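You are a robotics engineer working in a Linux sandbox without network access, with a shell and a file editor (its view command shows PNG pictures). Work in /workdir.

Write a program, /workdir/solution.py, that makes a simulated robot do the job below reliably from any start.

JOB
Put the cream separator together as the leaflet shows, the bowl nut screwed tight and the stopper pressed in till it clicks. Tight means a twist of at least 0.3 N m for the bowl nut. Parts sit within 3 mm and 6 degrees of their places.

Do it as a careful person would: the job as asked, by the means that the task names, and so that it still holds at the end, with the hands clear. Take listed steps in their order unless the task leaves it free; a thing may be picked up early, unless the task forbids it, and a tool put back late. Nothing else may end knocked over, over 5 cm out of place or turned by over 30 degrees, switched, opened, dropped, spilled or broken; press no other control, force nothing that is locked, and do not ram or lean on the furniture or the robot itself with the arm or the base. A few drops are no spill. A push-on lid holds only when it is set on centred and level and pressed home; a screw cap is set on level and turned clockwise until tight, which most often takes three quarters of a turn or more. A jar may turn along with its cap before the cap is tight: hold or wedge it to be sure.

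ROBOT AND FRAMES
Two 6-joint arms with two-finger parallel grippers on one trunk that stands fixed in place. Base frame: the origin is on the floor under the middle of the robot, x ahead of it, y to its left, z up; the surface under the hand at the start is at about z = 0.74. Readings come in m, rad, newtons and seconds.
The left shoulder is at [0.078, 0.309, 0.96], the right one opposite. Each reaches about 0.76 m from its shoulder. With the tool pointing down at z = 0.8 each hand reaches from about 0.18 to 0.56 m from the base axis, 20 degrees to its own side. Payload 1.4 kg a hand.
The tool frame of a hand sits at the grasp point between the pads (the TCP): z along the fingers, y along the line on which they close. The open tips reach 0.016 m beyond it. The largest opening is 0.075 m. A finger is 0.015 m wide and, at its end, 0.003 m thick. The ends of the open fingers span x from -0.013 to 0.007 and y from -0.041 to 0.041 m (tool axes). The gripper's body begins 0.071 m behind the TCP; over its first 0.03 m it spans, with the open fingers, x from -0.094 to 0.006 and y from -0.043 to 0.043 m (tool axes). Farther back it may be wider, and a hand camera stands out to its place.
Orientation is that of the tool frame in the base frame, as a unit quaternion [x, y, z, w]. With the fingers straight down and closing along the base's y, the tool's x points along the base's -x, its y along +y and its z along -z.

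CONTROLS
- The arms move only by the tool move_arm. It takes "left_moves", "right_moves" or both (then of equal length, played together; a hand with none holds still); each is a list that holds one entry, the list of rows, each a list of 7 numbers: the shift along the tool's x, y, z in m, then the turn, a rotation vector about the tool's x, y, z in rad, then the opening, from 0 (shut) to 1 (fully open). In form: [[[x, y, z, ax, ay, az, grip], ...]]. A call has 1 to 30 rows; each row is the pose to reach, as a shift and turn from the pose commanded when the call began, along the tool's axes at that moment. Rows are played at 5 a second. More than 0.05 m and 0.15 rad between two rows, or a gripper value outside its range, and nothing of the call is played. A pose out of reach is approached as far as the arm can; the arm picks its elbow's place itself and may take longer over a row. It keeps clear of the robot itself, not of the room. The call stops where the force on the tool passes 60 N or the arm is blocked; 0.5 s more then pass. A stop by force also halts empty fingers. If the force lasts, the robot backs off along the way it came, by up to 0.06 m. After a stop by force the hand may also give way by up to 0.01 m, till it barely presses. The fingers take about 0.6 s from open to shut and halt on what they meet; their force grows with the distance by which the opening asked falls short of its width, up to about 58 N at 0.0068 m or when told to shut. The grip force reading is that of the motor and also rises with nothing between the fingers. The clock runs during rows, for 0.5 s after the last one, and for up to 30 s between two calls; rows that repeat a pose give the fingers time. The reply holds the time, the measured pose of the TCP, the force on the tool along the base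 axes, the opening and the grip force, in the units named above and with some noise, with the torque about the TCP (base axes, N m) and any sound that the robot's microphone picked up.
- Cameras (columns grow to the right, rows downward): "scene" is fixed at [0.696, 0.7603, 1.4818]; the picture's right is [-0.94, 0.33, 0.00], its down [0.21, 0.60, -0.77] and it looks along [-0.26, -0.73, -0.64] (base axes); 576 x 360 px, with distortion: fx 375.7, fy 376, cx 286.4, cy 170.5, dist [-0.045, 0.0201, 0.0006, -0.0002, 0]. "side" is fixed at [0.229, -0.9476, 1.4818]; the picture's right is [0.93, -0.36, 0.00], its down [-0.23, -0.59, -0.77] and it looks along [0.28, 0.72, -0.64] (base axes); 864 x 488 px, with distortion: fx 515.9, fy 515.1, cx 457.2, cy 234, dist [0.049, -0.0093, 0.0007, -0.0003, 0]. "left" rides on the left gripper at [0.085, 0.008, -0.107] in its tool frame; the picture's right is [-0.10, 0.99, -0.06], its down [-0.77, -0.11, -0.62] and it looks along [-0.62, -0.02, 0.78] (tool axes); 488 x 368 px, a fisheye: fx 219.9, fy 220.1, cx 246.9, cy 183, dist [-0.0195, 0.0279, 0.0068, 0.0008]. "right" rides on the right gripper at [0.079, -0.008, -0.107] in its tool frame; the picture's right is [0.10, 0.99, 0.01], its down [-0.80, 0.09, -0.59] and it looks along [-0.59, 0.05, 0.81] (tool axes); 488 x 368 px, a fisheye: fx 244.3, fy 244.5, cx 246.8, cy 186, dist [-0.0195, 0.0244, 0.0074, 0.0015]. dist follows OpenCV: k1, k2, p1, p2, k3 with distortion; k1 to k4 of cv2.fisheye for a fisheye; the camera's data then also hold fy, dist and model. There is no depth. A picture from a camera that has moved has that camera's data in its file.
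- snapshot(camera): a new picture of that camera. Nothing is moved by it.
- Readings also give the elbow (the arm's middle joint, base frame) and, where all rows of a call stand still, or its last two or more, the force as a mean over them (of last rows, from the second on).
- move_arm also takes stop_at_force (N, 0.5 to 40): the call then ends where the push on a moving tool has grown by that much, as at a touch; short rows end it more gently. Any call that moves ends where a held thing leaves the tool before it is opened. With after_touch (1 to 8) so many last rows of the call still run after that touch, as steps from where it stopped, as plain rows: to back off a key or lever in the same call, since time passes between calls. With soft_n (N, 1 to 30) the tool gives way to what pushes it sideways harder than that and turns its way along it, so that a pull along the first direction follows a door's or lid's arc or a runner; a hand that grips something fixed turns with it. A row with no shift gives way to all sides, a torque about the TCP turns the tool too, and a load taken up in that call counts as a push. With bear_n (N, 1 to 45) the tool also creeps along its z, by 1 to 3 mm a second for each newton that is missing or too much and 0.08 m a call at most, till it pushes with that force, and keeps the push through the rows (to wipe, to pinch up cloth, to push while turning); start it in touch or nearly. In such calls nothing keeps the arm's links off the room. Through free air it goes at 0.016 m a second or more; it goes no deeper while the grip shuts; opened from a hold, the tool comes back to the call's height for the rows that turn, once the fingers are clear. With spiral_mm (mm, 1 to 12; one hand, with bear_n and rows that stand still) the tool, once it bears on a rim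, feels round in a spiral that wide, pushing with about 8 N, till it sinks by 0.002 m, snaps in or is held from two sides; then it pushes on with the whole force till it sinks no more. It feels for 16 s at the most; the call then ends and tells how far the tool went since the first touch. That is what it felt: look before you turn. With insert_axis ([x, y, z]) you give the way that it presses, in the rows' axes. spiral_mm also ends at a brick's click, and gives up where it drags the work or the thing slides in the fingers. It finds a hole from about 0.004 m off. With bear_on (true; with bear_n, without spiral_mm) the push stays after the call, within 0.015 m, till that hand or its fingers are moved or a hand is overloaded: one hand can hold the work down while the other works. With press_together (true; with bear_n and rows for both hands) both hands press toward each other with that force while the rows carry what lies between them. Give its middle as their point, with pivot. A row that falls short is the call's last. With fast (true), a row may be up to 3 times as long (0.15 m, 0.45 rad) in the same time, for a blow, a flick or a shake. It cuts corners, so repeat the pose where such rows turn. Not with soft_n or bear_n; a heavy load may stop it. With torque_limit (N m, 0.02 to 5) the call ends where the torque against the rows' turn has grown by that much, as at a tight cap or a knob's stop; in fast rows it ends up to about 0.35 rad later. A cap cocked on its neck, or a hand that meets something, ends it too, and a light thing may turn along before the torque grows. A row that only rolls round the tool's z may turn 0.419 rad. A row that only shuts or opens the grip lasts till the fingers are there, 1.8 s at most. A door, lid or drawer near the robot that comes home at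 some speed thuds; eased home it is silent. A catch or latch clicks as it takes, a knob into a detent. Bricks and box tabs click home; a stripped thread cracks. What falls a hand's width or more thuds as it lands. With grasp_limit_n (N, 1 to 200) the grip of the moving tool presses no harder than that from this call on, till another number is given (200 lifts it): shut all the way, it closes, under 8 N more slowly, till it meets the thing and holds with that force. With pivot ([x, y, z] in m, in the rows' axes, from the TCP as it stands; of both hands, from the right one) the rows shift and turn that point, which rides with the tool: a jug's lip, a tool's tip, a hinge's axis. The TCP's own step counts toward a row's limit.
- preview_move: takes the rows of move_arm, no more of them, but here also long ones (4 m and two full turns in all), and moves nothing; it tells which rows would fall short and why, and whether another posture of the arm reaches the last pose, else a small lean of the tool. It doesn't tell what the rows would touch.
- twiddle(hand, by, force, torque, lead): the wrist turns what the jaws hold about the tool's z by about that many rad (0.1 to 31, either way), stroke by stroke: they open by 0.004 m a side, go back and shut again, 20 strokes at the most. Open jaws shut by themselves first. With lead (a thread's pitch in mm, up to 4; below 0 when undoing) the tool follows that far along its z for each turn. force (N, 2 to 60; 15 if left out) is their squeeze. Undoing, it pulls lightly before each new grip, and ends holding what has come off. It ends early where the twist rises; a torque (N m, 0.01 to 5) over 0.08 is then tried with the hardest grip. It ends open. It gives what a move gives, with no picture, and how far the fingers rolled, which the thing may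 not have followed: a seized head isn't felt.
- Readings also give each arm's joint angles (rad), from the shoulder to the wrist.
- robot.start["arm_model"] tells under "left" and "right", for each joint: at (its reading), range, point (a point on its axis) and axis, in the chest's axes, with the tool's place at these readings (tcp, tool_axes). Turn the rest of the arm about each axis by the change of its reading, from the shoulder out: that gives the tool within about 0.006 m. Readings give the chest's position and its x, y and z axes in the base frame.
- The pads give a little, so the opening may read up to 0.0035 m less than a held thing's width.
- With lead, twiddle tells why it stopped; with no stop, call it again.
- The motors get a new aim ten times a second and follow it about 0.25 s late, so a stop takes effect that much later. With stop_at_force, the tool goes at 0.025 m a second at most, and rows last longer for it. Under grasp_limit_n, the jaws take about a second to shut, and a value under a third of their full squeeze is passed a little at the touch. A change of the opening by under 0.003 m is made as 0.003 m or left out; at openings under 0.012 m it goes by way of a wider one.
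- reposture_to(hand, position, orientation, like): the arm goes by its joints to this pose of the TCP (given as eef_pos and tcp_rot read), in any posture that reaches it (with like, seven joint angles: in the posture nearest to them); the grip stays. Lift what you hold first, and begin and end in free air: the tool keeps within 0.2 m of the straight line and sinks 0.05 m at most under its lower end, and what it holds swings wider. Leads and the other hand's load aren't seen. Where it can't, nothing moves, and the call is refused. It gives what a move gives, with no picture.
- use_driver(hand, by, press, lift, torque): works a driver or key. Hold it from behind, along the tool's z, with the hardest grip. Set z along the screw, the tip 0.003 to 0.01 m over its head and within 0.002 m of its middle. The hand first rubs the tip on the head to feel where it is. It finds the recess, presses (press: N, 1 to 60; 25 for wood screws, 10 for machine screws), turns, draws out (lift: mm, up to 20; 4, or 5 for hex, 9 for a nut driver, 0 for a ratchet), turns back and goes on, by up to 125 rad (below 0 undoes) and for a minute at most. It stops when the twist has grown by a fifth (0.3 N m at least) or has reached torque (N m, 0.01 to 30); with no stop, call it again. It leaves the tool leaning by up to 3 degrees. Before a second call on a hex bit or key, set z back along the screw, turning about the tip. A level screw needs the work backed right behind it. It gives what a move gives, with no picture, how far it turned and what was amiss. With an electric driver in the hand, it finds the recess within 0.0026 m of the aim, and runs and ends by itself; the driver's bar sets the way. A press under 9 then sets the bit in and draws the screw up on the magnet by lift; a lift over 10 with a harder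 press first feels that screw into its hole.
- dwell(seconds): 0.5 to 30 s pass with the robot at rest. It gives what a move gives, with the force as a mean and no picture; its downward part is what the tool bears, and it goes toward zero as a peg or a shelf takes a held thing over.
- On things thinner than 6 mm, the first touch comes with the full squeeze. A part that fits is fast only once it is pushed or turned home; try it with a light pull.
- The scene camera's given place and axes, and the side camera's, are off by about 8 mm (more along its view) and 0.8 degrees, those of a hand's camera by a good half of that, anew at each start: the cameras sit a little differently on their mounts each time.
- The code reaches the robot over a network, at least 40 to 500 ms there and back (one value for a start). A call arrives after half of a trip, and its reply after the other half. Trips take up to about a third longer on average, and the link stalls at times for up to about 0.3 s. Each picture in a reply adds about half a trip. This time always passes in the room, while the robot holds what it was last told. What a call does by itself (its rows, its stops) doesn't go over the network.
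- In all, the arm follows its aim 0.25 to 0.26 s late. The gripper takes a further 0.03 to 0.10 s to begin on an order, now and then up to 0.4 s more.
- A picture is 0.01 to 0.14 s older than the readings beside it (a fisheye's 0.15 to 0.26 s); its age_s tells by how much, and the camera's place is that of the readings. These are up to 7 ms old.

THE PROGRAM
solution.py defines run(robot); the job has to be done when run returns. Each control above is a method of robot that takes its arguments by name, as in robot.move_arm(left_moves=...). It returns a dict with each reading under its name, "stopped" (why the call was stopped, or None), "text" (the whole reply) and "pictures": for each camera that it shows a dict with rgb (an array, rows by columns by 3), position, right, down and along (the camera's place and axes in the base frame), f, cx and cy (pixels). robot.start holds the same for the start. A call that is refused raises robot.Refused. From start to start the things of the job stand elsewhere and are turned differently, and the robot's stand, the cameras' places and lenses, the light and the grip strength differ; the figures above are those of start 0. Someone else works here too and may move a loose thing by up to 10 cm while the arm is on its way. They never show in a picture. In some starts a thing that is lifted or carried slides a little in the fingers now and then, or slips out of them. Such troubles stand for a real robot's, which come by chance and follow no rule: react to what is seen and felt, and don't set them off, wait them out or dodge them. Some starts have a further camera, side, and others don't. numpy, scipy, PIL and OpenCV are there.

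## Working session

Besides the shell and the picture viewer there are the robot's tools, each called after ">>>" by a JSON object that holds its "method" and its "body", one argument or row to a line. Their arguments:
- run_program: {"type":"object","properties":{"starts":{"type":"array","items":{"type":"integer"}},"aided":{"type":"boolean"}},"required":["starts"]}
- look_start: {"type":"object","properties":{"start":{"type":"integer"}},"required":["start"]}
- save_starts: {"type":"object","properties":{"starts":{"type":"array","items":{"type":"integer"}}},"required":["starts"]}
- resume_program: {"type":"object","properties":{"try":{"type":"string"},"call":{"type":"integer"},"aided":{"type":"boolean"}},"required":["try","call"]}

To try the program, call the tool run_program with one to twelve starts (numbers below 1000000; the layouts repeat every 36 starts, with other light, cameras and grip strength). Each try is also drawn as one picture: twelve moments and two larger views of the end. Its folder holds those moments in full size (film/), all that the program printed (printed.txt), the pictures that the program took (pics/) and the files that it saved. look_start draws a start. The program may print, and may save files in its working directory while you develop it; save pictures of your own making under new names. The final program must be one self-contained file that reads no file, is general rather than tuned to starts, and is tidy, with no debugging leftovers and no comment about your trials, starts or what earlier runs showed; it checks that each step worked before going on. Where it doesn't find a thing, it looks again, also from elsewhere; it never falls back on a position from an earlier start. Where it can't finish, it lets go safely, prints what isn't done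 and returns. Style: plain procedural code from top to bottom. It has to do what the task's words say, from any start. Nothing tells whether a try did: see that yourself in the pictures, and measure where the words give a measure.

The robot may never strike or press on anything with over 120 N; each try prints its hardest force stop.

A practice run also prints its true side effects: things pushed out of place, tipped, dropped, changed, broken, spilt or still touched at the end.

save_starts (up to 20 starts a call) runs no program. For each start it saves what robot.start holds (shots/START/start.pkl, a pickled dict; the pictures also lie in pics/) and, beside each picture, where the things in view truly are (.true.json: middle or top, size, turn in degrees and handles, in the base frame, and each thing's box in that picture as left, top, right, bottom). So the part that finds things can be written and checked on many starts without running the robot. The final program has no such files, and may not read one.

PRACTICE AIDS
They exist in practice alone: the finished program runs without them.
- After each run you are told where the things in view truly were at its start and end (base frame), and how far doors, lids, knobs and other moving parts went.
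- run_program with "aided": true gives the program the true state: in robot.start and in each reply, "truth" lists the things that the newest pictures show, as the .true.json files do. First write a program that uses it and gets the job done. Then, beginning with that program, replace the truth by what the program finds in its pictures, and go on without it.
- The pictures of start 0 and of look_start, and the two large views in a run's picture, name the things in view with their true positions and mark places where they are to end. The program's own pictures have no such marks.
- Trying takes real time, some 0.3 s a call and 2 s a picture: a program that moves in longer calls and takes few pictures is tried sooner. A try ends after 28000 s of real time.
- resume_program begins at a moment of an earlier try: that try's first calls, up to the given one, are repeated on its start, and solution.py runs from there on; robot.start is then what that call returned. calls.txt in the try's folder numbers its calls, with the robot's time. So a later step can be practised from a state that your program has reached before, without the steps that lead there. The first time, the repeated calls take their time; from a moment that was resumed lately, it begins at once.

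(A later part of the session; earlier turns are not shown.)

View /workdir/pics/a.png

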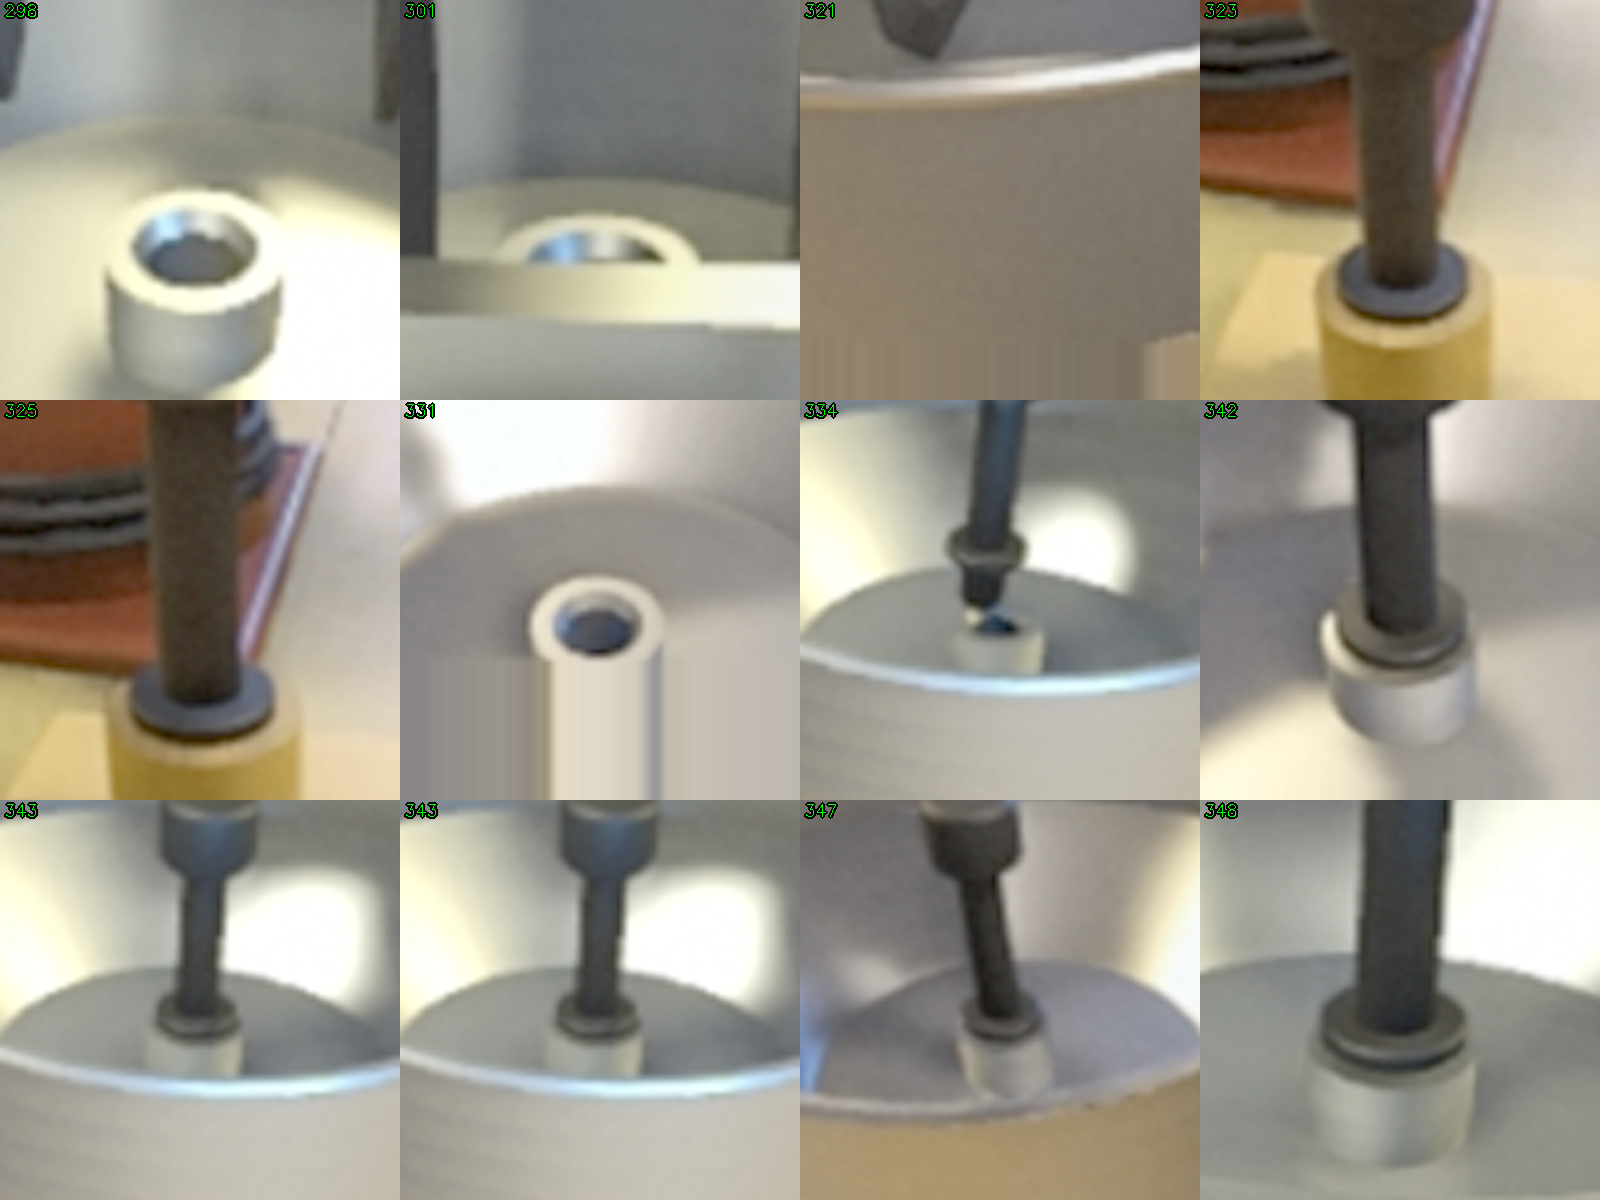

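```bash
cd /workdir/dev; ls -la . src; cat build.sh; wc src/*; cat src/a_model.py
```

```text
.:
total 254752
drwxr-xr-x 3 agent agent     4096 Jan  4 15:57 .
drwxr-xr-x 8 agent agent     4096 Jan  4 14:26 ..
-rw-r--r-- 1 agent agent   861935 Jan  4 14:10 acc.pkl
-rw-r--r-- 1 agent agent      290 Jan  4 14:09 base.pkl
-rwxr-xr-x 1 agent agent      173 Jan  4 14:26 build.sh
-rw-r--r-- 1 agent agent     1082 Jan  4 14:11 c1.py
-rw-r--r-- 1 agent agent     1703 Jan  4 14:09 c2.py
-rw-r--r-- 1 agent agent     1031 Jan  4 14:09 c3.py
-rw-r--r-- 1 agent agent      921 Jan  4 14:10 c4.py
-rw-r--r-- 1 agent agent     2182 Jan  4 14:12 c5.py
-rw-r--r-- 1 agent agent     2002 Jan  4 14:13 c6.py
-rw-r--r-- 1 agent agent 82474919 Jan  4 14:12 cal1.pkl
-rw-r--r-- 1 agent agent 82474919 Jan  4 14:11 cal3.pkl
-rw-r--r-- 1 agent agent 82474919 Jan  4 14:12 cal4.pkl
-rw-r--r-- 1 agent agent     3108 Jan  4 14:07 common.py
-rw-r--r-- 1 agent agent     9023 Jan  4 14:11 edge.py
-rw-r--r-- 1 agent agent     3759 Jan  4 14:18 f1.py
-rw-r--r-- 1 agent agent     6407 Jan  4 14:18 fing.pkl
-rw-r--r-- 1 agent agent     1100 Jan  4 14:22 g1.py
-rw-r--r-- 1 agent agent     1168 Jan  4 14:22 g2.py
-rw-r--r-- 1 agent agent     1109 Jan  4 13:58 k0.py
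-rw-r--r-- 1 agent agent      650 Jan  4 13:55 lay.py
-rw-r--r-- 1 agent agent      817 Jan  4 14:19 lay2.py
-rw-r--r-- 1 agent agent     2270 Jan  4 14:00 leaf0.py
-rw-r--r-- 1 agent agent 12357050 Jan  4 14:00 leafs.pkl
-rw-r--r-- 1 agent agent     2261 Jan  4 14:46 o1.txt
-rw-r--r-- 1 agent agent     2265 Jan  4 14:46 o2.txt
-rw-r--r-- 1 agent agent     2410 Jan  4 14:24 p1.py
-rw-r--r-- 1 agent agent     1309 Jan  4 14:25 p2.py
-rw-r--r-- 1 agent agent      169 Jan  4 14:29 p3.py
-rw-r--r-- 1 agent agent      547 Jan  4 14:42 q1.py
-rw-r--r-- 1 agent agent      271 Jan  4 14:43 q2.py
-rw-r--r-- 1 agent agent     1479 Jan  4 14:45 q3.py
-rw-r--r-- 1 agent agent     1214 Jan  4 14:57 q4.py
-rw-r--r-- 1 agent agent      586 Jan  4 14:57 q5.py
-rw-r--r-- 1 agent agent     1062 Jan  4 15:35 q6.py
-rw-r--r-- 1 agent agent      477 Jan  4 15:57 q7.py
-rw-r--r-- 1 agent agent     2403 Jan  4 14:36 rp.py
drwxr-xr-x 2 agent agent     4096 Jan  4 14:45 src
-rw-r--r-- 1 agent agent     1955 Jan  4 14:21 t1.py
-rw-r--r-- 1 agent agent     3499 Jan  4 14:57 tlog.py
-rw-r--r-- 1 agent agent      483 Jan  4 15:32 v.py
-rw-r--r-- 1 agent agent      944 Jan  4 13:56 x1.py
-rw-r--r-- 1 agent agent     1552 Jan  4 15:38 x10.py
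-rw-r--r-- 1 agent agent      359 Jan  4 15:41 x11.py
-rw-r--r-- 1 agent agent     1536 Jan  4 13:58 x2.py
-rw-r--r-- 1 agent agent     1356 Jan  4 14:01 x3.py
-rw-r--r-- 1 agent agent      973 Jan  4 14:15 x4.py
-rw-r--r-- 1 agent agent     1233 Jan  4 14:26 x5.py
-rw-r--r-- 1 agent agent     1258 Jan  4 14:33 x6.py
-rw-r--r-- 1 agent agent     2093 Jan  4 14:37 x7.py
-rw-r--r-- 1 agent agent     1437 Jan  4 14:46 x8.py
-rw-r--r-- 1 agent agent      888 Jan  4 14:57 x9.py
-rw-r--r-- 1 agent agent     3988 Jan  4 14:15 xlib.py

src:
total 88
drwxr-xr-x 2 agent agent  4096 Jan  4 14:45 .
drwxr-xr-x 3 agent agent  4096 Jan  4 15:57 ..
-rw-r--r-- 1 agent agent 13634 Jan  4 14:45 a_model.py
-rw-r--r-- 1 agent agent 12293 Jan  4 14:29 b_see.py
-rw-r--r-- 1 agent agent 10884 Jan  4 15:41 c_move.py
-rw-r--r-- 1 agent agent 10229 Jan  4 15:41 d_find.py
-rw-r--r-- 1 agent agent  9049 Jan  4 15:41 e_handle.py
-rw-r--r-- 1 agent agent 10473 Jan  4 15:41 f_fit.py
#!/bin/bash
# build.sh [tail files]
cd /workdir/dev; cat src/[a-z]_*.py "$@" > /workdir/solution.py; python -m py_compile /workdir/solution.py && wc -l /workdir/solution.py
  314  1876 13634 src/a_model.py
  224  1649 12293 src/b_see.py
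  251  1308 10884 src/c_move.py
  216  1193 10229 src/d_find.py
  183  1201  9049 src/e_handle.py
  244  1123 10473 src/f_fit.py
 1432  8350 66562 total
"""Puts the cream separator together.

The shapes of the parts are fitted to the edges in the hand cameras' pictures. One Kalman filter holds the
places of all things together with the errors of both arms, so every look also calibrates the arm that took it.
Poses are 4 x 4 matrices in metres; shapes are given in millimetres at nominal size.
"""
import itertools

import cv2
import numpy as np
from scipy.spatial import ConvexHull
from scipy.spatial.transform import Rotation

MM = 0.001
DEG = np.pi / 180
SIDES = {"left": 1, "right": -1}
OTHER = {"left": "right", "right": "left"}


# ---------------------------------------------------------------- geometry

def twist(v):
    """Pose from a shift and a rotation vector."""
    v = np.asarray(v, float)
    pose = np.zeros(v.shape[:-1] + (4, 4))
    pose[..., :3, :3] = Rotation.from_rotvec(v[..., 3:].reshape(-1, 3)).as_matrix().reshape(v.shape[:-1] + (3, 3))
    pose[..., :3, 3] = v[..., :3]
    pose[..., 3, 3] = 1
    return pose


def untwist(pose):
    turn = Rotation.from_matrix(pose[..., :3, :3].reshape(-1, 3, 3)).as_rotvec()
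    return np.concatenate([pose[..., :3, 3], turn.reshape(pose.shape[:-2] + (3,))], -1)


def frame(x=0.0, y=0.0, z=0.0, rx=0.0, ry=0.0, rz=0.0):
    return twist(np.stack(np.broadcast_arrays(x, y, z, rx, ry, rz), -1))


def inv(pose):
    return np.linalg.inv(pose)


def apply(pose, points):
    return points @ np.swapaxes(pose[..., :3, :3], -1, -2) + pose[..., None, :3, 3]


def norm(v):
    return np.linalg.norm(v, axis=-1)


def unit(v):
    return v / (norm(v)[..., None] + 1e-12)


def wrap(angle):
    return (angle + np.pi) % (2 * np.pi) - np.pi


def heading(pose):
    return np.arctan2(pose[..., 1, 0], pose[..., 0, 0])


def lean(pose):
    return np.arccos(np.clip(pose[..., 2, 2], -1, 1))


def solid(profile, place=np.eye(4)):
    """Solid of revolution from (radius, height) corners, with a table of the distances from it."""
    profile = np.array(profile + profile[:1], float)
    inside = np.zeros((2 * int(profile[:, 1].max()) + 241, 2 * int(profile[:, 0].max()) + 121), np.uint8)
    cv2.fillPoly(inside, [np.round(2 * profile + [0, 120]).astype(np.int32)], 1)
    distance = cv2.distanceTransform(1 - inside, cv2.DIST_L2, 5) - cv2.distanceTransform(inside, cv2.DIST_L2, 5)
    radius, height = profile.max(0) * MM
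    corners = np.array(list(itertools.product((-radius, radius), (-radius, radius), (0, height))))
    return {"profile": profile * MM, "place": place, "distance": distance * MM / 2, "corners": corners}


def block(low, high, gap=25):
    """Convex block between two level rectangles (x0, x1, y0, y1, z), as planes and as a cloud of points."""
    corners = np.array([[[(r[i], r[2 + j], r[4]) for r in (low, high)] for j in (0, 1)] for i in (0, 1)], float)
    shares = [np.linspace(0, 1, 2 + int(norm(np.diff(corners, axis=k)).max() / gap)) for k in range(3)]
    cloud = np.einsum("ia,jb,kc,ijkd->abcd", *[np.array([1 - s, s]) for s in shares], corners)
    planes = np.unique(ConvexHull(corners.reshape(-1, 3) * MM).equations.round(5), axis=0)
    return {"planes": planes, "cloud": cloud.reshape(-1, 3) * MM, "corners": corners.reshape(-1, 3) * MM}


def box(x0, x1, y0, y1, z0, z1, gap=30):
    return block((x0, x1, y0, y1, z0), (x0, x1, y0, y1, z1), gap)


def polyline(*corners):
    return [np.array(pair, float) * MM for pair in zip(corners, corners[1:])]


def rectangle(x, y, z):
    return polyline((x, y, z), (-x, y, z), (-x, -y, z), (x, -y, z), (x, y, z))


def shape(*solids, blocks=(), lines=()):
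    return {"solids": solids, "blocks": blocks, "lines": lines}


def pipe(height, slope):
    return solid([(0, 0), (7, 0), (7, 74), (0, 74)], frame(54 * MM, 0, height * MM, ry=np.pi / 2 + slope))


# ---------------------------------------------------------------- shapes of the things and of the robot

SHAPES = {
    "base": shape(solid([(0, 5), (62, 5), (63.5, 30), (52, 44), (52, 89), (55, 91.5), (55, 103), (52, 103),
                         (52, 95), (16, 95), (16, 97), (0, 97)]),
                  blocks=[box(-67, 67, -75, 75, 0, 6), box(-6, 6, -6, 6, 97, 109)], lines=rectangle(67, 75, 5)),
    "spindle": shape(solid([(0, 0), (34, 0), (34, 4.5), (27, 4.5), (12.5, 19.5), (8.8, 19.5), (8.8, 65.5),
                            (7, 68), (0, 68)])),
    "disc": shape(solid([(27.5, 0), (29, 0.7), (14, 16.8), (9.4, 17), (9.4, 15.5), (13, 15.5)])),
    "top disc": shape(solid([(27.5, 0), (29, 1), (13.7, 17.3), (11.8, 17.3), (11.8, 30), (9.4, 30), (9.4, 15.5),
                             (13, 15.5)])),
    "hood": shape(solid([(31, 0), (33.5, 0), (33.5, 23), (16, 43), (16, 53), (9.2, 53), (9.2, 43), (31, 22)])),
    "nut": shape(solid([(9, 0), (14.5, 0), (14.5, 12), (9, 12)])),
    "milk spout": shape(solid([(49, 0), (51, 0), (51, 7), (55, 7), (55, 43), (51.8, 43), (51.8, 15), (43, 15),
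                               (42, 33), (24.5, 48), (22.5, 48), (40, 31), (40, 12), (49, 12)]), pipe(26, 0.15)),
    "cream spout": shape(solid([(49, 0), (51, 0), (51, 7), (55, 7), (55, 30), (51.8, 30), (51.8, 13), (18, 25),
                                (49, 11)]), pipe(19, 0.09)),
    "float chamber": shape(solid([(3, 0), (51, 0), (51, 7), (55, 7), (55, 46), (51.8, 46), (51.8, 19.5),
                                  (28.5, 19.5), (28.5, 23), (26, 23), (26, 19.5), (3, 19.5)])),
    "float": shape(solid([(0, 0), (24, 0), (24, 9), (7, 9), (7, 22.5), (5, 24), (0, 24)])),
    "hopper": shape(solid([(7.5, 0), (51, 0), (51, 7), (55, 7), (100, 44), (100, 81), (96.8, 81), (96.8, 46),
                           (53.2, 10), (11.3, 10), (11.3, 25), (7.5, 25)])),
    "stopper": shape(solid([(0, 0), (7, 0), (7, 14), (10, 14), (10, 17), (5, 18), (5, 67), (11.8, 67), (11.8, 81),
                            (10, 83), (0, 83)])),
    "rack": shape(blocks=[box(-80, 80, -160, 160, 0, 10, 500)], lines=rectangle(80, 160, 10)),
    "leaflet": shape(blocks=[block((0, 20, -200, 200, 0), (143, 163, -200, 200, 248), 500)],
                     lines=polyline((0, 200, 2), (0, -200, 2), (143, -200, 248), (143, 200, 248), (0, 200, 2))),
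    "peg": shape(solid([(0, 10), (14, 10), (14, 41), (7, 41), (7, 46), (0, 46)])),
}
FINGER_EDGE = [(-45.2, 39.1, -32.8), (-16, 37.2, 0.9), (-4, 37.4, 15.1), (6.1, 37.5, 15.3), (7.8, 39.3, 13),
               (8, 43.9, -13.4), (8.1, 58.8, -49.9), (10.9, 57.6, -55.5)]
SHAPES["fingers"] = shape(lines=polyline(*FINGER_EDGE) + polyline(*[(x, -y, z) for x, y, z in FINGER_EDGE]))

FINGER = [block((-4, 7, 0, 3, 16), (-28, 8, 0, 6.5, -13), 7), block((-28, 8, 0, 6.5, -13), (-68, 8, 0, 21.5, -50), 17),
          block((-68, 9, 0, 21.5, -50), (-95, 11, 0, 21.5, -64), 23)]
PALM = [box(-95, 10, -50, 50, -87, -58), box(-74, -14, -30, 30, -195, -87, 31)]
CAMERA = box(-14, 14, -14, 14, -28, -1)
BRACKET = box(-15, 85, -14, 14, -134, -114)
LINKS = [box(-36, 36, -36, 36, 0, 300, 80), box(-35, 275, -33, 33, 28, 92, 45), box(-32, 105, -33, 33, -33, 105, 40)]
TRUNK = [(box(-150, 155, -425, 425, 790, 838, 500), np.eye(4))] + [
    (box(15, 105, -45, 45, 838, 960, 500), frame(y=0.3 * side)) for side in SIDES.values()]
DOWN = np.diag([-1.0, 1, -1, 1])
SHOULDER = {hand: frame(0.06, 0.3 * side, 0.96) for hand, side in SIDES.items()}
LOWEST = np.array([-2.0, -1.2, 0.5, -1.52, -1.5, -2.03])
HIGHEST = np.array([2.0, 2.0, 2.6, 1.52, 1.5, 2.03])


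def links(q):
    """Upper arm, forearm, wrist and tool in the shoulder's frame."""
    upper = frame(rz=q[..., 0]) @ frame(0.02, ry=q[..., 1])
    fore = upper @ frame(z=0.264, ry=q[..., 2] - np.pi / 2)
    wrist = fore @ frame(0.245, 0, 0.06, ry=q[..., 3] - np.pi / 2) @ frame(z=-0.074)
    tool = wrist @ frame(rx=q[..., 4]) @ frame(rz=q[..., 5]) @ DOWN @ frame(0.044, 0, 0.1663)
    return upper, fore, wrist, tool


def solve(tool):
    """Joint angles for a tool pose in the shoulder's frame; out of reach, the elbow comes out beyond its range."""
    wrist = (tool @ [-0.044, 0, -0.1663, 1])[..., :3]
    yaw = np.arctan2(wrist[..., 1], wrist[..., 0])
    m = frame(rz=-yaw) @ tool @ DOWN
    pitch = np.arctan2(m[..., 0, 2], m[..., 2, 2])
    x = norm(wrist[..., :2]) - 0.02 + 0.074 * np.sin(pitch)
    z = wrist[..., 2] + 0.074 * np.cos(pitch)
    upper, fore = 0.264, np.hypot(0.245, 0.06)
    bend = np.arccos(np.clip((x * x + z * z - upper ** 2 - fore ** 2) / (2 * upper * fore), -1, 1))
    shoulder = np.arctan2(x, z) - np.arctan2(fore * np.sin(bend), upper + fore * np.cos(bend))
    elbow = bend + np.arctan2(0.06, 0.245)
    return np.stack([yaw, shoulder, elbow, pitch + np.pi - shoulder - elbow,
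                     -np.arcsin(np.clip(m[..., 1, 2], -1, 1)), np.arctan2(m[..., 1, 0], m[..., 1, 1])], -1)


def leeway(q):
    """Angle left to the nearest end of a joint's range."""
    return np.minimum(q - LOWEST, HIGHEST - q).min(-1)


def attitude(yaw, pitch):
    """Tool turned so that its fingers point down and, by pitch, outward along yaw."""
    return frame(rz=yaw) @ frame(ry=-np.asarray(pitch)) @ DOWN


# ---------------------------------------------------------------- what is known: the filter's state

SCALE, TABLE = 0, 1
ARM_SIGMA = np.r_[np.array([0.6, 0.6, 1.2, 3.5, 1.5, 2.5]) * DEG,  # joint offsets
                  np.full(4, 0.3 * DEG), 0.001,                    # sag, play in the first joint
                  0.012, 0.004, 0.008, 0.01, 0.02, 0.003,          # the shoulder's seat
                  np.full(3, 0.003),                               # the hand's length
                  0.004, 0.004, 0.005, np.full(3, 0.007),          # the camera's seat
                  np.full(3, 0.0006), np.full(3, 0.002)]           # wobble, which changes with the posture
ARM = {"left": np.arange(2, 34), "right": np.arange(34, 66)}
PLAY = 0.0018
STANDING = np.array([0.004, 0.004, 0.0003, 0.002, 0.002, 0.08])
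known = {}
arms = {}
things = []


def hand_pose(hand, q=None, slack=None, x=None):
    """Where the tool truly is at the joint readings q."""
    q = arms[hand]["q"] if q is None else q
    slack = arms[hand]["slack"] if slack is None else slack
    c = (known["x"] if x is None else x)[..., ARM[hand]]
    tool = links(q + joint_errors(c, q, slack))[-1]
    return SHOULDER[hand] @ twist(c[..., 11:17]) @ tool @ hand_error(c)


def joint_errors(c, q, slack):
    lever = np.sin(np.concatenate([np.cumsum(q[..., 1:4], -1), q[..., 4:5]], -1))
    sag = c[..., 6:10] * lever
    nothing = 0 * sag[..., :1]
    return c[..., :6] + np.concatenate([nothing - (PLAY + c[..., 10:11]) * slack, sag, nothing], -1)


def hand_error(c):
    return twist(np.concatenate([c[..., 17:20] + c[..., 26:29], c[..., 29:32]], -1))


def joints_for(hand, pose, slack=0.0):
    """Joint readings at which the tool truly has this pose."""
    c = known["x"][ARM[hand]]
    q = solve(inv(SHOULDER[hand] @ twist(c[11:17])) @ pose @ inv(hand_error(c)))
    return q - joint_errors(c, q - c[:6], slack)


def mount(hand, x=None):
    return arms[hand]["mount"] @ twist((known["x"] if x is None else x)[..., ARM[hand][20:26]])


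def camera_pose(hand, x=None):
    return hand_pose(hand, x=x) @ mount(hand, x)


def parent_pose(parent, x):
    if parent in SIDES:
        return hand_pose(parent, x=x)
    return frame(z=x[..., TABLE]) if parent == "table" else pose_of(named(parent), x)


def pose_of(thing, x=None):
    x = known["x"] if x is None else x
    return parent_pose(thing["parent"], x) @ thing["rest"] @ twist(x[..., thing["at"]])


def size_of(thing, x=None):
    scale = (known["x"] if x is None else x)[..., SCALE]
    return scale ** 0 if thing["kind"] in ("fingers", "leaflet") else scale


def named(kind):
    return next((thing for thing in things if thing["kind"] == kind), None)


def attach(thing, parent, pose, sigma):
    """Forget what was known of a thing's place: it now rides on parent, at about this pose."""
    at = thing["at"]
    thing.update(parent=parent, rest=inv(parent_pose(parent, known["x"])) @ pose)
    known["x"][at] = 0
    known["P"][at, :] = known["P"][:, at] = 0
    known["P"][at, at] = np.square(sigma)


def loosen(thing, sigma):
    """Allow for a held thing having moved in the fingers; sigma is in the tool's axes."""
    spread = untwist(inv(thing["rest"]) @ twist(np.diag(sigma) * 1e-3) @ thing["rest"]) * 1e3
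    known["P"][np.ix_(thing["at"], thing["at"])] += spread.T @ spread


def add_thing(kind, parent, pose, sigma):
    thing = {"kind": kind, "at": len(known["x"]) + np.arange(6)}
    known["x"] = np.r_[known["x"], np.zeros(6)]
    known["P"] = np.pad(known["P"], (0, 6))
    attach(thing, parent, pose, sigma)
    things.append(thing)
    return thing


def forget(thing):
    things[:] = [other for other in things if other is not thing]


def scaled(pose, size):
    return pose @ np.diag([size, size, size, 1])


def hand_blocks(hand, width):
    """The hand's blocks with their places in the tool's frame."""
    camera = mount(hand)
    parts = [(b, np.eye(4)) for b in PALM] + [(CAMERA, camera), (BRACKET, frame(y=camera[1, 3] / 2))]
    return parts + [(b, np.diag([1, side, 1, 1]) @ frame(y=width / 2)) for b in FINGER for side in (1, -1)]


def arm_blocks(hand):
    tool = hand_pose(hand)
    parts = [(b, SHOULDER[hand] @ link) for b, link in zip(LINKS, links(arms[hand]["q"]))]
    return parts + [(b, tool @ place) for b, place in hand_blocks(hand, arms[hand]["width"])]


def bodies(chosen):
    """Solids and blocks of these things with their places, size included."""
    found = []
    for thing in chosen:
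        pose, form = scaled(pose_of(thing), size_of(thing)), SHAPES[thing["kind"]]
        found += [(s, pose @ s["place"]) for s in form["solids"]] + [(b, pose) for b in form["blocks"]]
    return found
```

```bash
cd /workdir/dev; cat src/b_see.py
```

```text
# ---------------------------------------------------------------- seeing

def project(picture, points):
    """Pixels of points given in the camera's frame."""
    off = norm(points[..., :2]) + 1e-12
    angle = np.minimum(np.arctan2(off, points[..., 2]), 1.5)
    bent = angle * np.polyval([*picture["dist"][3::-1], 1], angle * angle) / off
    return points[..., :2] * bent[..., None] * [picture["f"], picture["fy"]] + [picture["cx"], picture["cy"]]


def in_view(picture, pixels):
    rows, columns = picture["rgb"].shape[:2]
    inside = norm(pixels - [picture["cx"], picture["cy"]]) < 0.47 * columns
    return inside & (pixels[..., 1] > 3) & (pixels[..., 1] < rows - 4)


def sample(image, pixels, how=cv2.INTER_LINEAR):
    return cv2.remap(image, pixels.astype(np.float32), None, how, borderMode=cv2.BORDER_REPLICATE)


def edge_field(image):
    """Strength of the edges times the cosine and sine of twice and four times their direction."""
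    gx, gy = cv2.Sobel(image, -1, 1, 0) / 8, cv2.Sobel(image, -1, 0, 1) / 8
    xx, xy, yy = (gx * gx).mean(2), (gx * gy).mean(2), (gy * gy).mean(2)
    power = xx + yy + 1e-6
    c, s = (xx - yy) / power, 2 * xy / power
    return np.dstack([c, s, c * c - s * s, 2 * c * s]) * (power / (power + 9))[..., None]


def edge_weights(normals):
    angle = np.arctan2(normals[..., 1], normals[..., 0])
    return np.stack([np.cos(2 * angle), np.sin(2 * angle), np.cos(4 * angle), np.sin(4 * angle)], -1) / 2


def prepare(picture, hand):
    image = cv2.GaussianBlur(np.sqrt(picture["rgb"].astype(np.float32) + 12) * 22, (0, 0), 0.6)
    field = edge_field(image)
    blurred = {blur: cv2.GaussianBlur(field, (0, 0), blur) for blur in (4.0, 2.0, 1.0)}
    return dict(picture, hand=hand, image=image, field=field, blurred=blurred,
                arms={name: dict(arm) for name, arm in arms.items()})


def behind(body, points, eye):
    """Which of the points a solid or block hides from the eye, all in its own frame."""
    ray = eye - points
    if "planes" in body:
        depth = points @ body["planes"][:, :3].T + body["planes"][:, 3] - 0.0012
        rate = ray @ body["planes"][:, :3].T + 1e-12
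        enter = np.where(rate < 0, -depth / rate, 0).max(1)
        leave = np.where(rate > 0, -depth / rate, 1).min(1)
        return (np.maximum(enter, 0) < leave) & (enter < 0.9)
    hidden = np.zeros(len(points), bool)
    radius, height = body["profile"].max(0)
    near = norm(np.cross(unit(ray), eye - [0, 0, height / 2])) < np.hypot(radius, height / 2)
    if near.any():
        points, length, ray = points[near], norm(ray[near])[:, None], unit(ray[near])
        r, z = body["profile"][:-1].T
        dr, dz = np.diff(body["profile"], axis=0).T
        dz = np.where(abs(dz) < 1e-6, 1e-6, dz)
        e, f = r + dr / dz * (points[:, 2:] - z), dr / dz * ray[:, 2:]
        a = (ray[:, :2] ** 2).sum(1)[:, None] - f * f + 1e-15
        b = (points[:, :2] * ray[:, :2]).sum(1)[:, None] - e * f
        root = b * b - a * ((points[:, :2] ** 2).sum(1)[:, None] - e * e)
        along = (np.sqrt(np.maximum(root, 0)) * [[[1]], [[-1]]] - b) / a
        share = (points[:, 2:] + along * ray[:, 2:] - z) / dz
        hidden[near] = ((root > 0) & (along > 0.0004) & (along < length) & (abs(share - 0.5) <= 0.5)).any((0, 2))
    return hidden


def concealed(points, eye, screens):
    hidden = np.zeros(len(points), bool)
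    for body, place in screens:
        local = apply(inv(place), np.vstack([points, eye]))
        hidden |= behind(body, local[:-1], local[-1])
    return hidden


def outline(kind, eye, step):
    """Points on a shape's edges and contours as seen from the eye, and their directions, in its own frame."""
    form, points, tangents, probes = SHAPES[kind], [], [], []
    for body in form["solids"]:
        x, y, z = apply(inv(body["place"]), eye[None])[0]
        rows = []
        for (r0, z0), (r1, z1) in zip(body["profile"], body["profile"][1:]):
            if r0 > 0:
                count = int(np.clip(2 * np.pi * r0 / step, 10, 80))
                rows += [(r0, z0, k * 2 * np.pi / count, 0, 0, 1) for k in range(count)]
            if z1 - z0 > 0.002:
                grazing = (r0 + (r1 - r0) / (z1 - z0) * (z - z0)) / (np.hypot(x, y) + 1e-9)
                count = int(np.clip(np.hypot(r1 - r0, z1 - z0) / step * 0.8, 1, 20)) * (abs(grazing) < 0.98)
                for share, side in itertools.product((np.arange(count) + 0.5) / max(count, 1), (1, -1)):
                    rows.append((r0 + share * (r1 - r0), z0 + share * (z1 - z0),
                                 np.arctan2(y, x) + side * np.arccos(grazing), r1 - r0, z1 - z0, 0))
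        r, z, angle, dr, dz, round_ = np.array(rows).T
        c, s, out = np.cos(angle), np.sin(angle), 1.01 - 0.01 * round_
        points.append(apply(body["place"], np.c_[r * c, r * s, z]))
        probes.append(apply(body["place"], np.c_[r * c * out, r * s * out, z]))
        tangents.append(np.c_[dr * c - round_ * s, dr * s + round_ * c, dz] @ body["place"][:3, :3].T)
    for start, end in form["lines"]:
        count = int(np.clip(norm(end - start) / step, 2, 30))
        points.append(start + np.outer((np.arange(count) + 0.5) / count, end - start))
        probes.append(points[-1])
        tangents.append(np.tile(end - start, (count, 1)))
    shown = ~concealed(np.vstack(probes), eye, [(body, body["place"]) for body in form["solids"]])
    return np.vstack(points)[shown], unit(np.vstack(tangents))[shown]


def screens_for(thing):
    """Everything that may hide a thing from a camera."""
    if thing["kind"] == "fingers":
        return []
    return bodies(t for t in things if t is not thing) + arm_blocks("left") + arm_blocks("right") + TRUNK


def visible_outline(picture, kind, camera, pose, screens):
    eye = (inv(pose) @ camera)[:3, 3]
    points, tangents = outline(kind, eye, 2.5 * norm(eye) / picture["f"])
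    shown = in_view(picture, project(picture, apply(inv(camera) @ pose, points)))
    if shown.any():
        shown[shown] = ~concealed(apply(pose, points[shown]), camera[:3, 3], screens)
    return points[shown], tangents[shown], shown.mean()


def trace(picture, relative, points, tangents):
    """Pixels and normals of outline points, and how the pixels move with the thing's pose and size."""
    moved = np.stack([points, points + 1e-5 * tangents, *(points + 1e-5 * axis for axis in np.eye(3))])
    pixels = project(picture, apply(relative, moved))
    rates = (pixels[1:] - pixels[0]).transpose(1, 2, 0) / 1e-5
    normals = unit(rates[:, ::-1, 0] * [-1, 1])
    shift = rates[..., 1:]
    return pixels[0], normals, np.dstack([shift, np.cross(points[:, None], shift), shift @ points[..., None]])


def nearest_edges(picture, pixels, normals, reach):
    """Distance in pixels along each normal to the likeliest edge, and a weight for its strength."""
    steps = np.arange(-np.ceil(2 * reach) - 1, np.ceil(2 * reach) + 1.1, 0.5)
    across = pixels[:, None] + steps[:, None] * normals[:, None]
    along = (normals[:, ::-1] * [1, -1])[:, None]
    colour = sum(sample(picture["image"], across + k * along, cv2.INTER_CUBIC) for k in (-1, 0, 1)) / 3
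    slope = np.sqrt(((colour[:, 2:] - colour[:, :-2]) ** 2).mean(2))
    before, here, after = slope[:, :-2], slope[:, 1:-1], slope[:, 2:]
    strength = np.where((here >= before) & (here > after) & (here > 2), here / (here + 5), 0)
    best = np.arange(len(pixels)), (strength * np.exp(-0.5 * (steps[2:-2] / reach) ** 2)).argmax(1)
    offset = steps[2:-2] + 0.25 * (before - after) / np.minimum(before - 2 * here + after, -1e-6)
    return np.where(strength[best] > 0, offset[best], 0), strength[best]


def guesses(picture, pixels, normals, rates, doubt):
    """A few changes of pose, within the doubt, that bring an outline onto edges; searched from coarse to fine."""
    rng = np.random.default_rng(0)
    some = rng.permutation(len(pixels))[:160]
    pixels, weights, rates = pixels[some], edge_weights(normals[some]).astype(np.float32), rates[some]
    across = np.einsum("ni,nij->nj", normals[some], rates)
    metric, tight = across.T @ across / len(some), np.linalg.inv(doubt)
    extent = np.sqrt(np.trace(metric @ doubt))
    kept, spread = np.zeros((1, 7)), 2 * doubt
    for blur in [b for b in picture["blurred"] if b < 0.6 * extent or b == 1.0]:
        count = 12000 if blur == 4.0 and extent > 10 else 1500
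        tries = kept[rng.integers(len(kept), size=count)] + rng.normal(size=(count, 7)) @ np.linalg.cholesky(spread).T
        tries[:len(kept)] = kept
        found = sample(picture["blurred"][blur], pixels + (tries @ rates.reshape(-1, 7).T).reshape(count, -1, 2))
        score = found.reshape(count, -1) @ weights.ravel() * np.exp(-0.01 * ((tries @ tight) * tries).sum(1))
        kept, enough = [], 0.75 * score.max()
        while len(kept) < (3 if blur == 1.0 else 8) and (not kept or score.max() > abs(enough)):
            kept.append(tries[score.argmax()])
            score[(((tries - kept[-1]) @ metric) * (tries - kept[-1])).sum(1) < 1.5 * blur ** 2] = -np.inf
        kept, spread = np.array(kept), np.linalg.inv(tight + 3 * metric / blur ** 2)
    return kept


def fit_outline(picture, relative, points, tangents, change, doubt, reaches):
    """Draws an outline onto the nearest edges. Gives the change of pose, its information and the match."""
    tight = np.linalg.inv(doubt)
    for reach in reaches:
        pixels, normals, rates = trace(picture, scaled(relative @ twist(change[:6]), 1 + change[6]), points, tangents)
        offset, strength = nearest_edges(picture, pixels, normals, reach)
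        across, step = np.einsum("ni,nij->nj", normals, rates), np.zeros(7)
        for _ in range(3):
            miss = offset - across @ step
            weight = strength / (1 + (miss / (0.45 * reach)) ** 2) * min(1.5, 200 / len(points))
            information = across.T @ (across * weight[:, None])
            step = np.linalg.solve(information + tight, across.T @ (weight * offset) - tight @ change)
        change = change + step
    aligned = (sample(picture["field"], pixels[None])[0] * edge_weights(normals)).sum(1)
    return change, information, np.mean(np.maximum(aligned, 0) * (strength > 0) * np.exp(-miss ** 2))


def measure(picture, thing):
    """Looks for a thing near its expected place in a picture; None if too little of it is in view."""
    hand, x = picture["hand"], known["x"]
    camera, pose, screens = camera_pose(hand), scaled(pose_of(thing), size_of(thing)), screens_for(thing)
    points, tangents, share = visible_outline(picture, thing["kind"], camera, pose, screens)
    if len(points) < 15 or share < 0.15:
        return None
    varied = np.vstack([x, x + 1e-6 * np.eye(len(x))])
    seen, sizes = inv(camera_pose(hand, varied)) @ pose_of(thing, varied), size_of(thing, varied)
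    slope = np.c_[untwist(inv(seen[0]) @ seen[1:]), sizes[1:] / sizes[0] - 1].T / 1e-6
    slope[:3] /= sizes[0]
    flaw = np.r_[np.full(3, 0.0001 + 0.0008 * norm(seen[0, :3, 3])), np.full(3, 0.004), 0.003]
    doubt = slope @ known["P"] @ slope.T + np.diag(flaw ** 2)
    relative, tight = inv(camera) @ pose, np.linalg.inv(doubt)
    fits = [fit_outline(picture, relative, points, tangents, guess, doubt, (2.0, 1.3, 1.0))
            for guess in guesses(picture, *trace(picture, relative, points, tangents), doubt)]
    change = max(fits, key=lambda fit: fit[2] * np.exp(-0.01 * fit[0] @ tight @ fit[0]))[0]
    points, tangents, share = visible_outline(picture, thing["kind"], camera, pose @ twist(change[:6]), screens)
    if len(points) < 15:
        return None
    change, information, match = fit_outline(picture, relative, points, tangents, change, doubt, (1.3, 1.0, 1.0))
    return {"change": change, "information": information, "match": match, "share": share, "count": len(points),
            "surprise": change @ tight @ change, "slope": slope, "tight": tight}


def believe(seen):
    gain = known["P"] @ seen["slope"].T @ seen["tight"]
    learnt = np.linalg.inv(seen["tight"]) - np.linalg.inv(seen["tight"] + seen["information"])
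    known["x"] = known["x"] + gain @ seen["change"]
    known["P"] = known["P"] - gain @ learnt @ gain.T
    known["P"] = (known["P"] + known["P"].T) / 2


def convincing(seen):
    return seen is not None and seen["match"] > 0.2 and seen["surprise"] < 30
```

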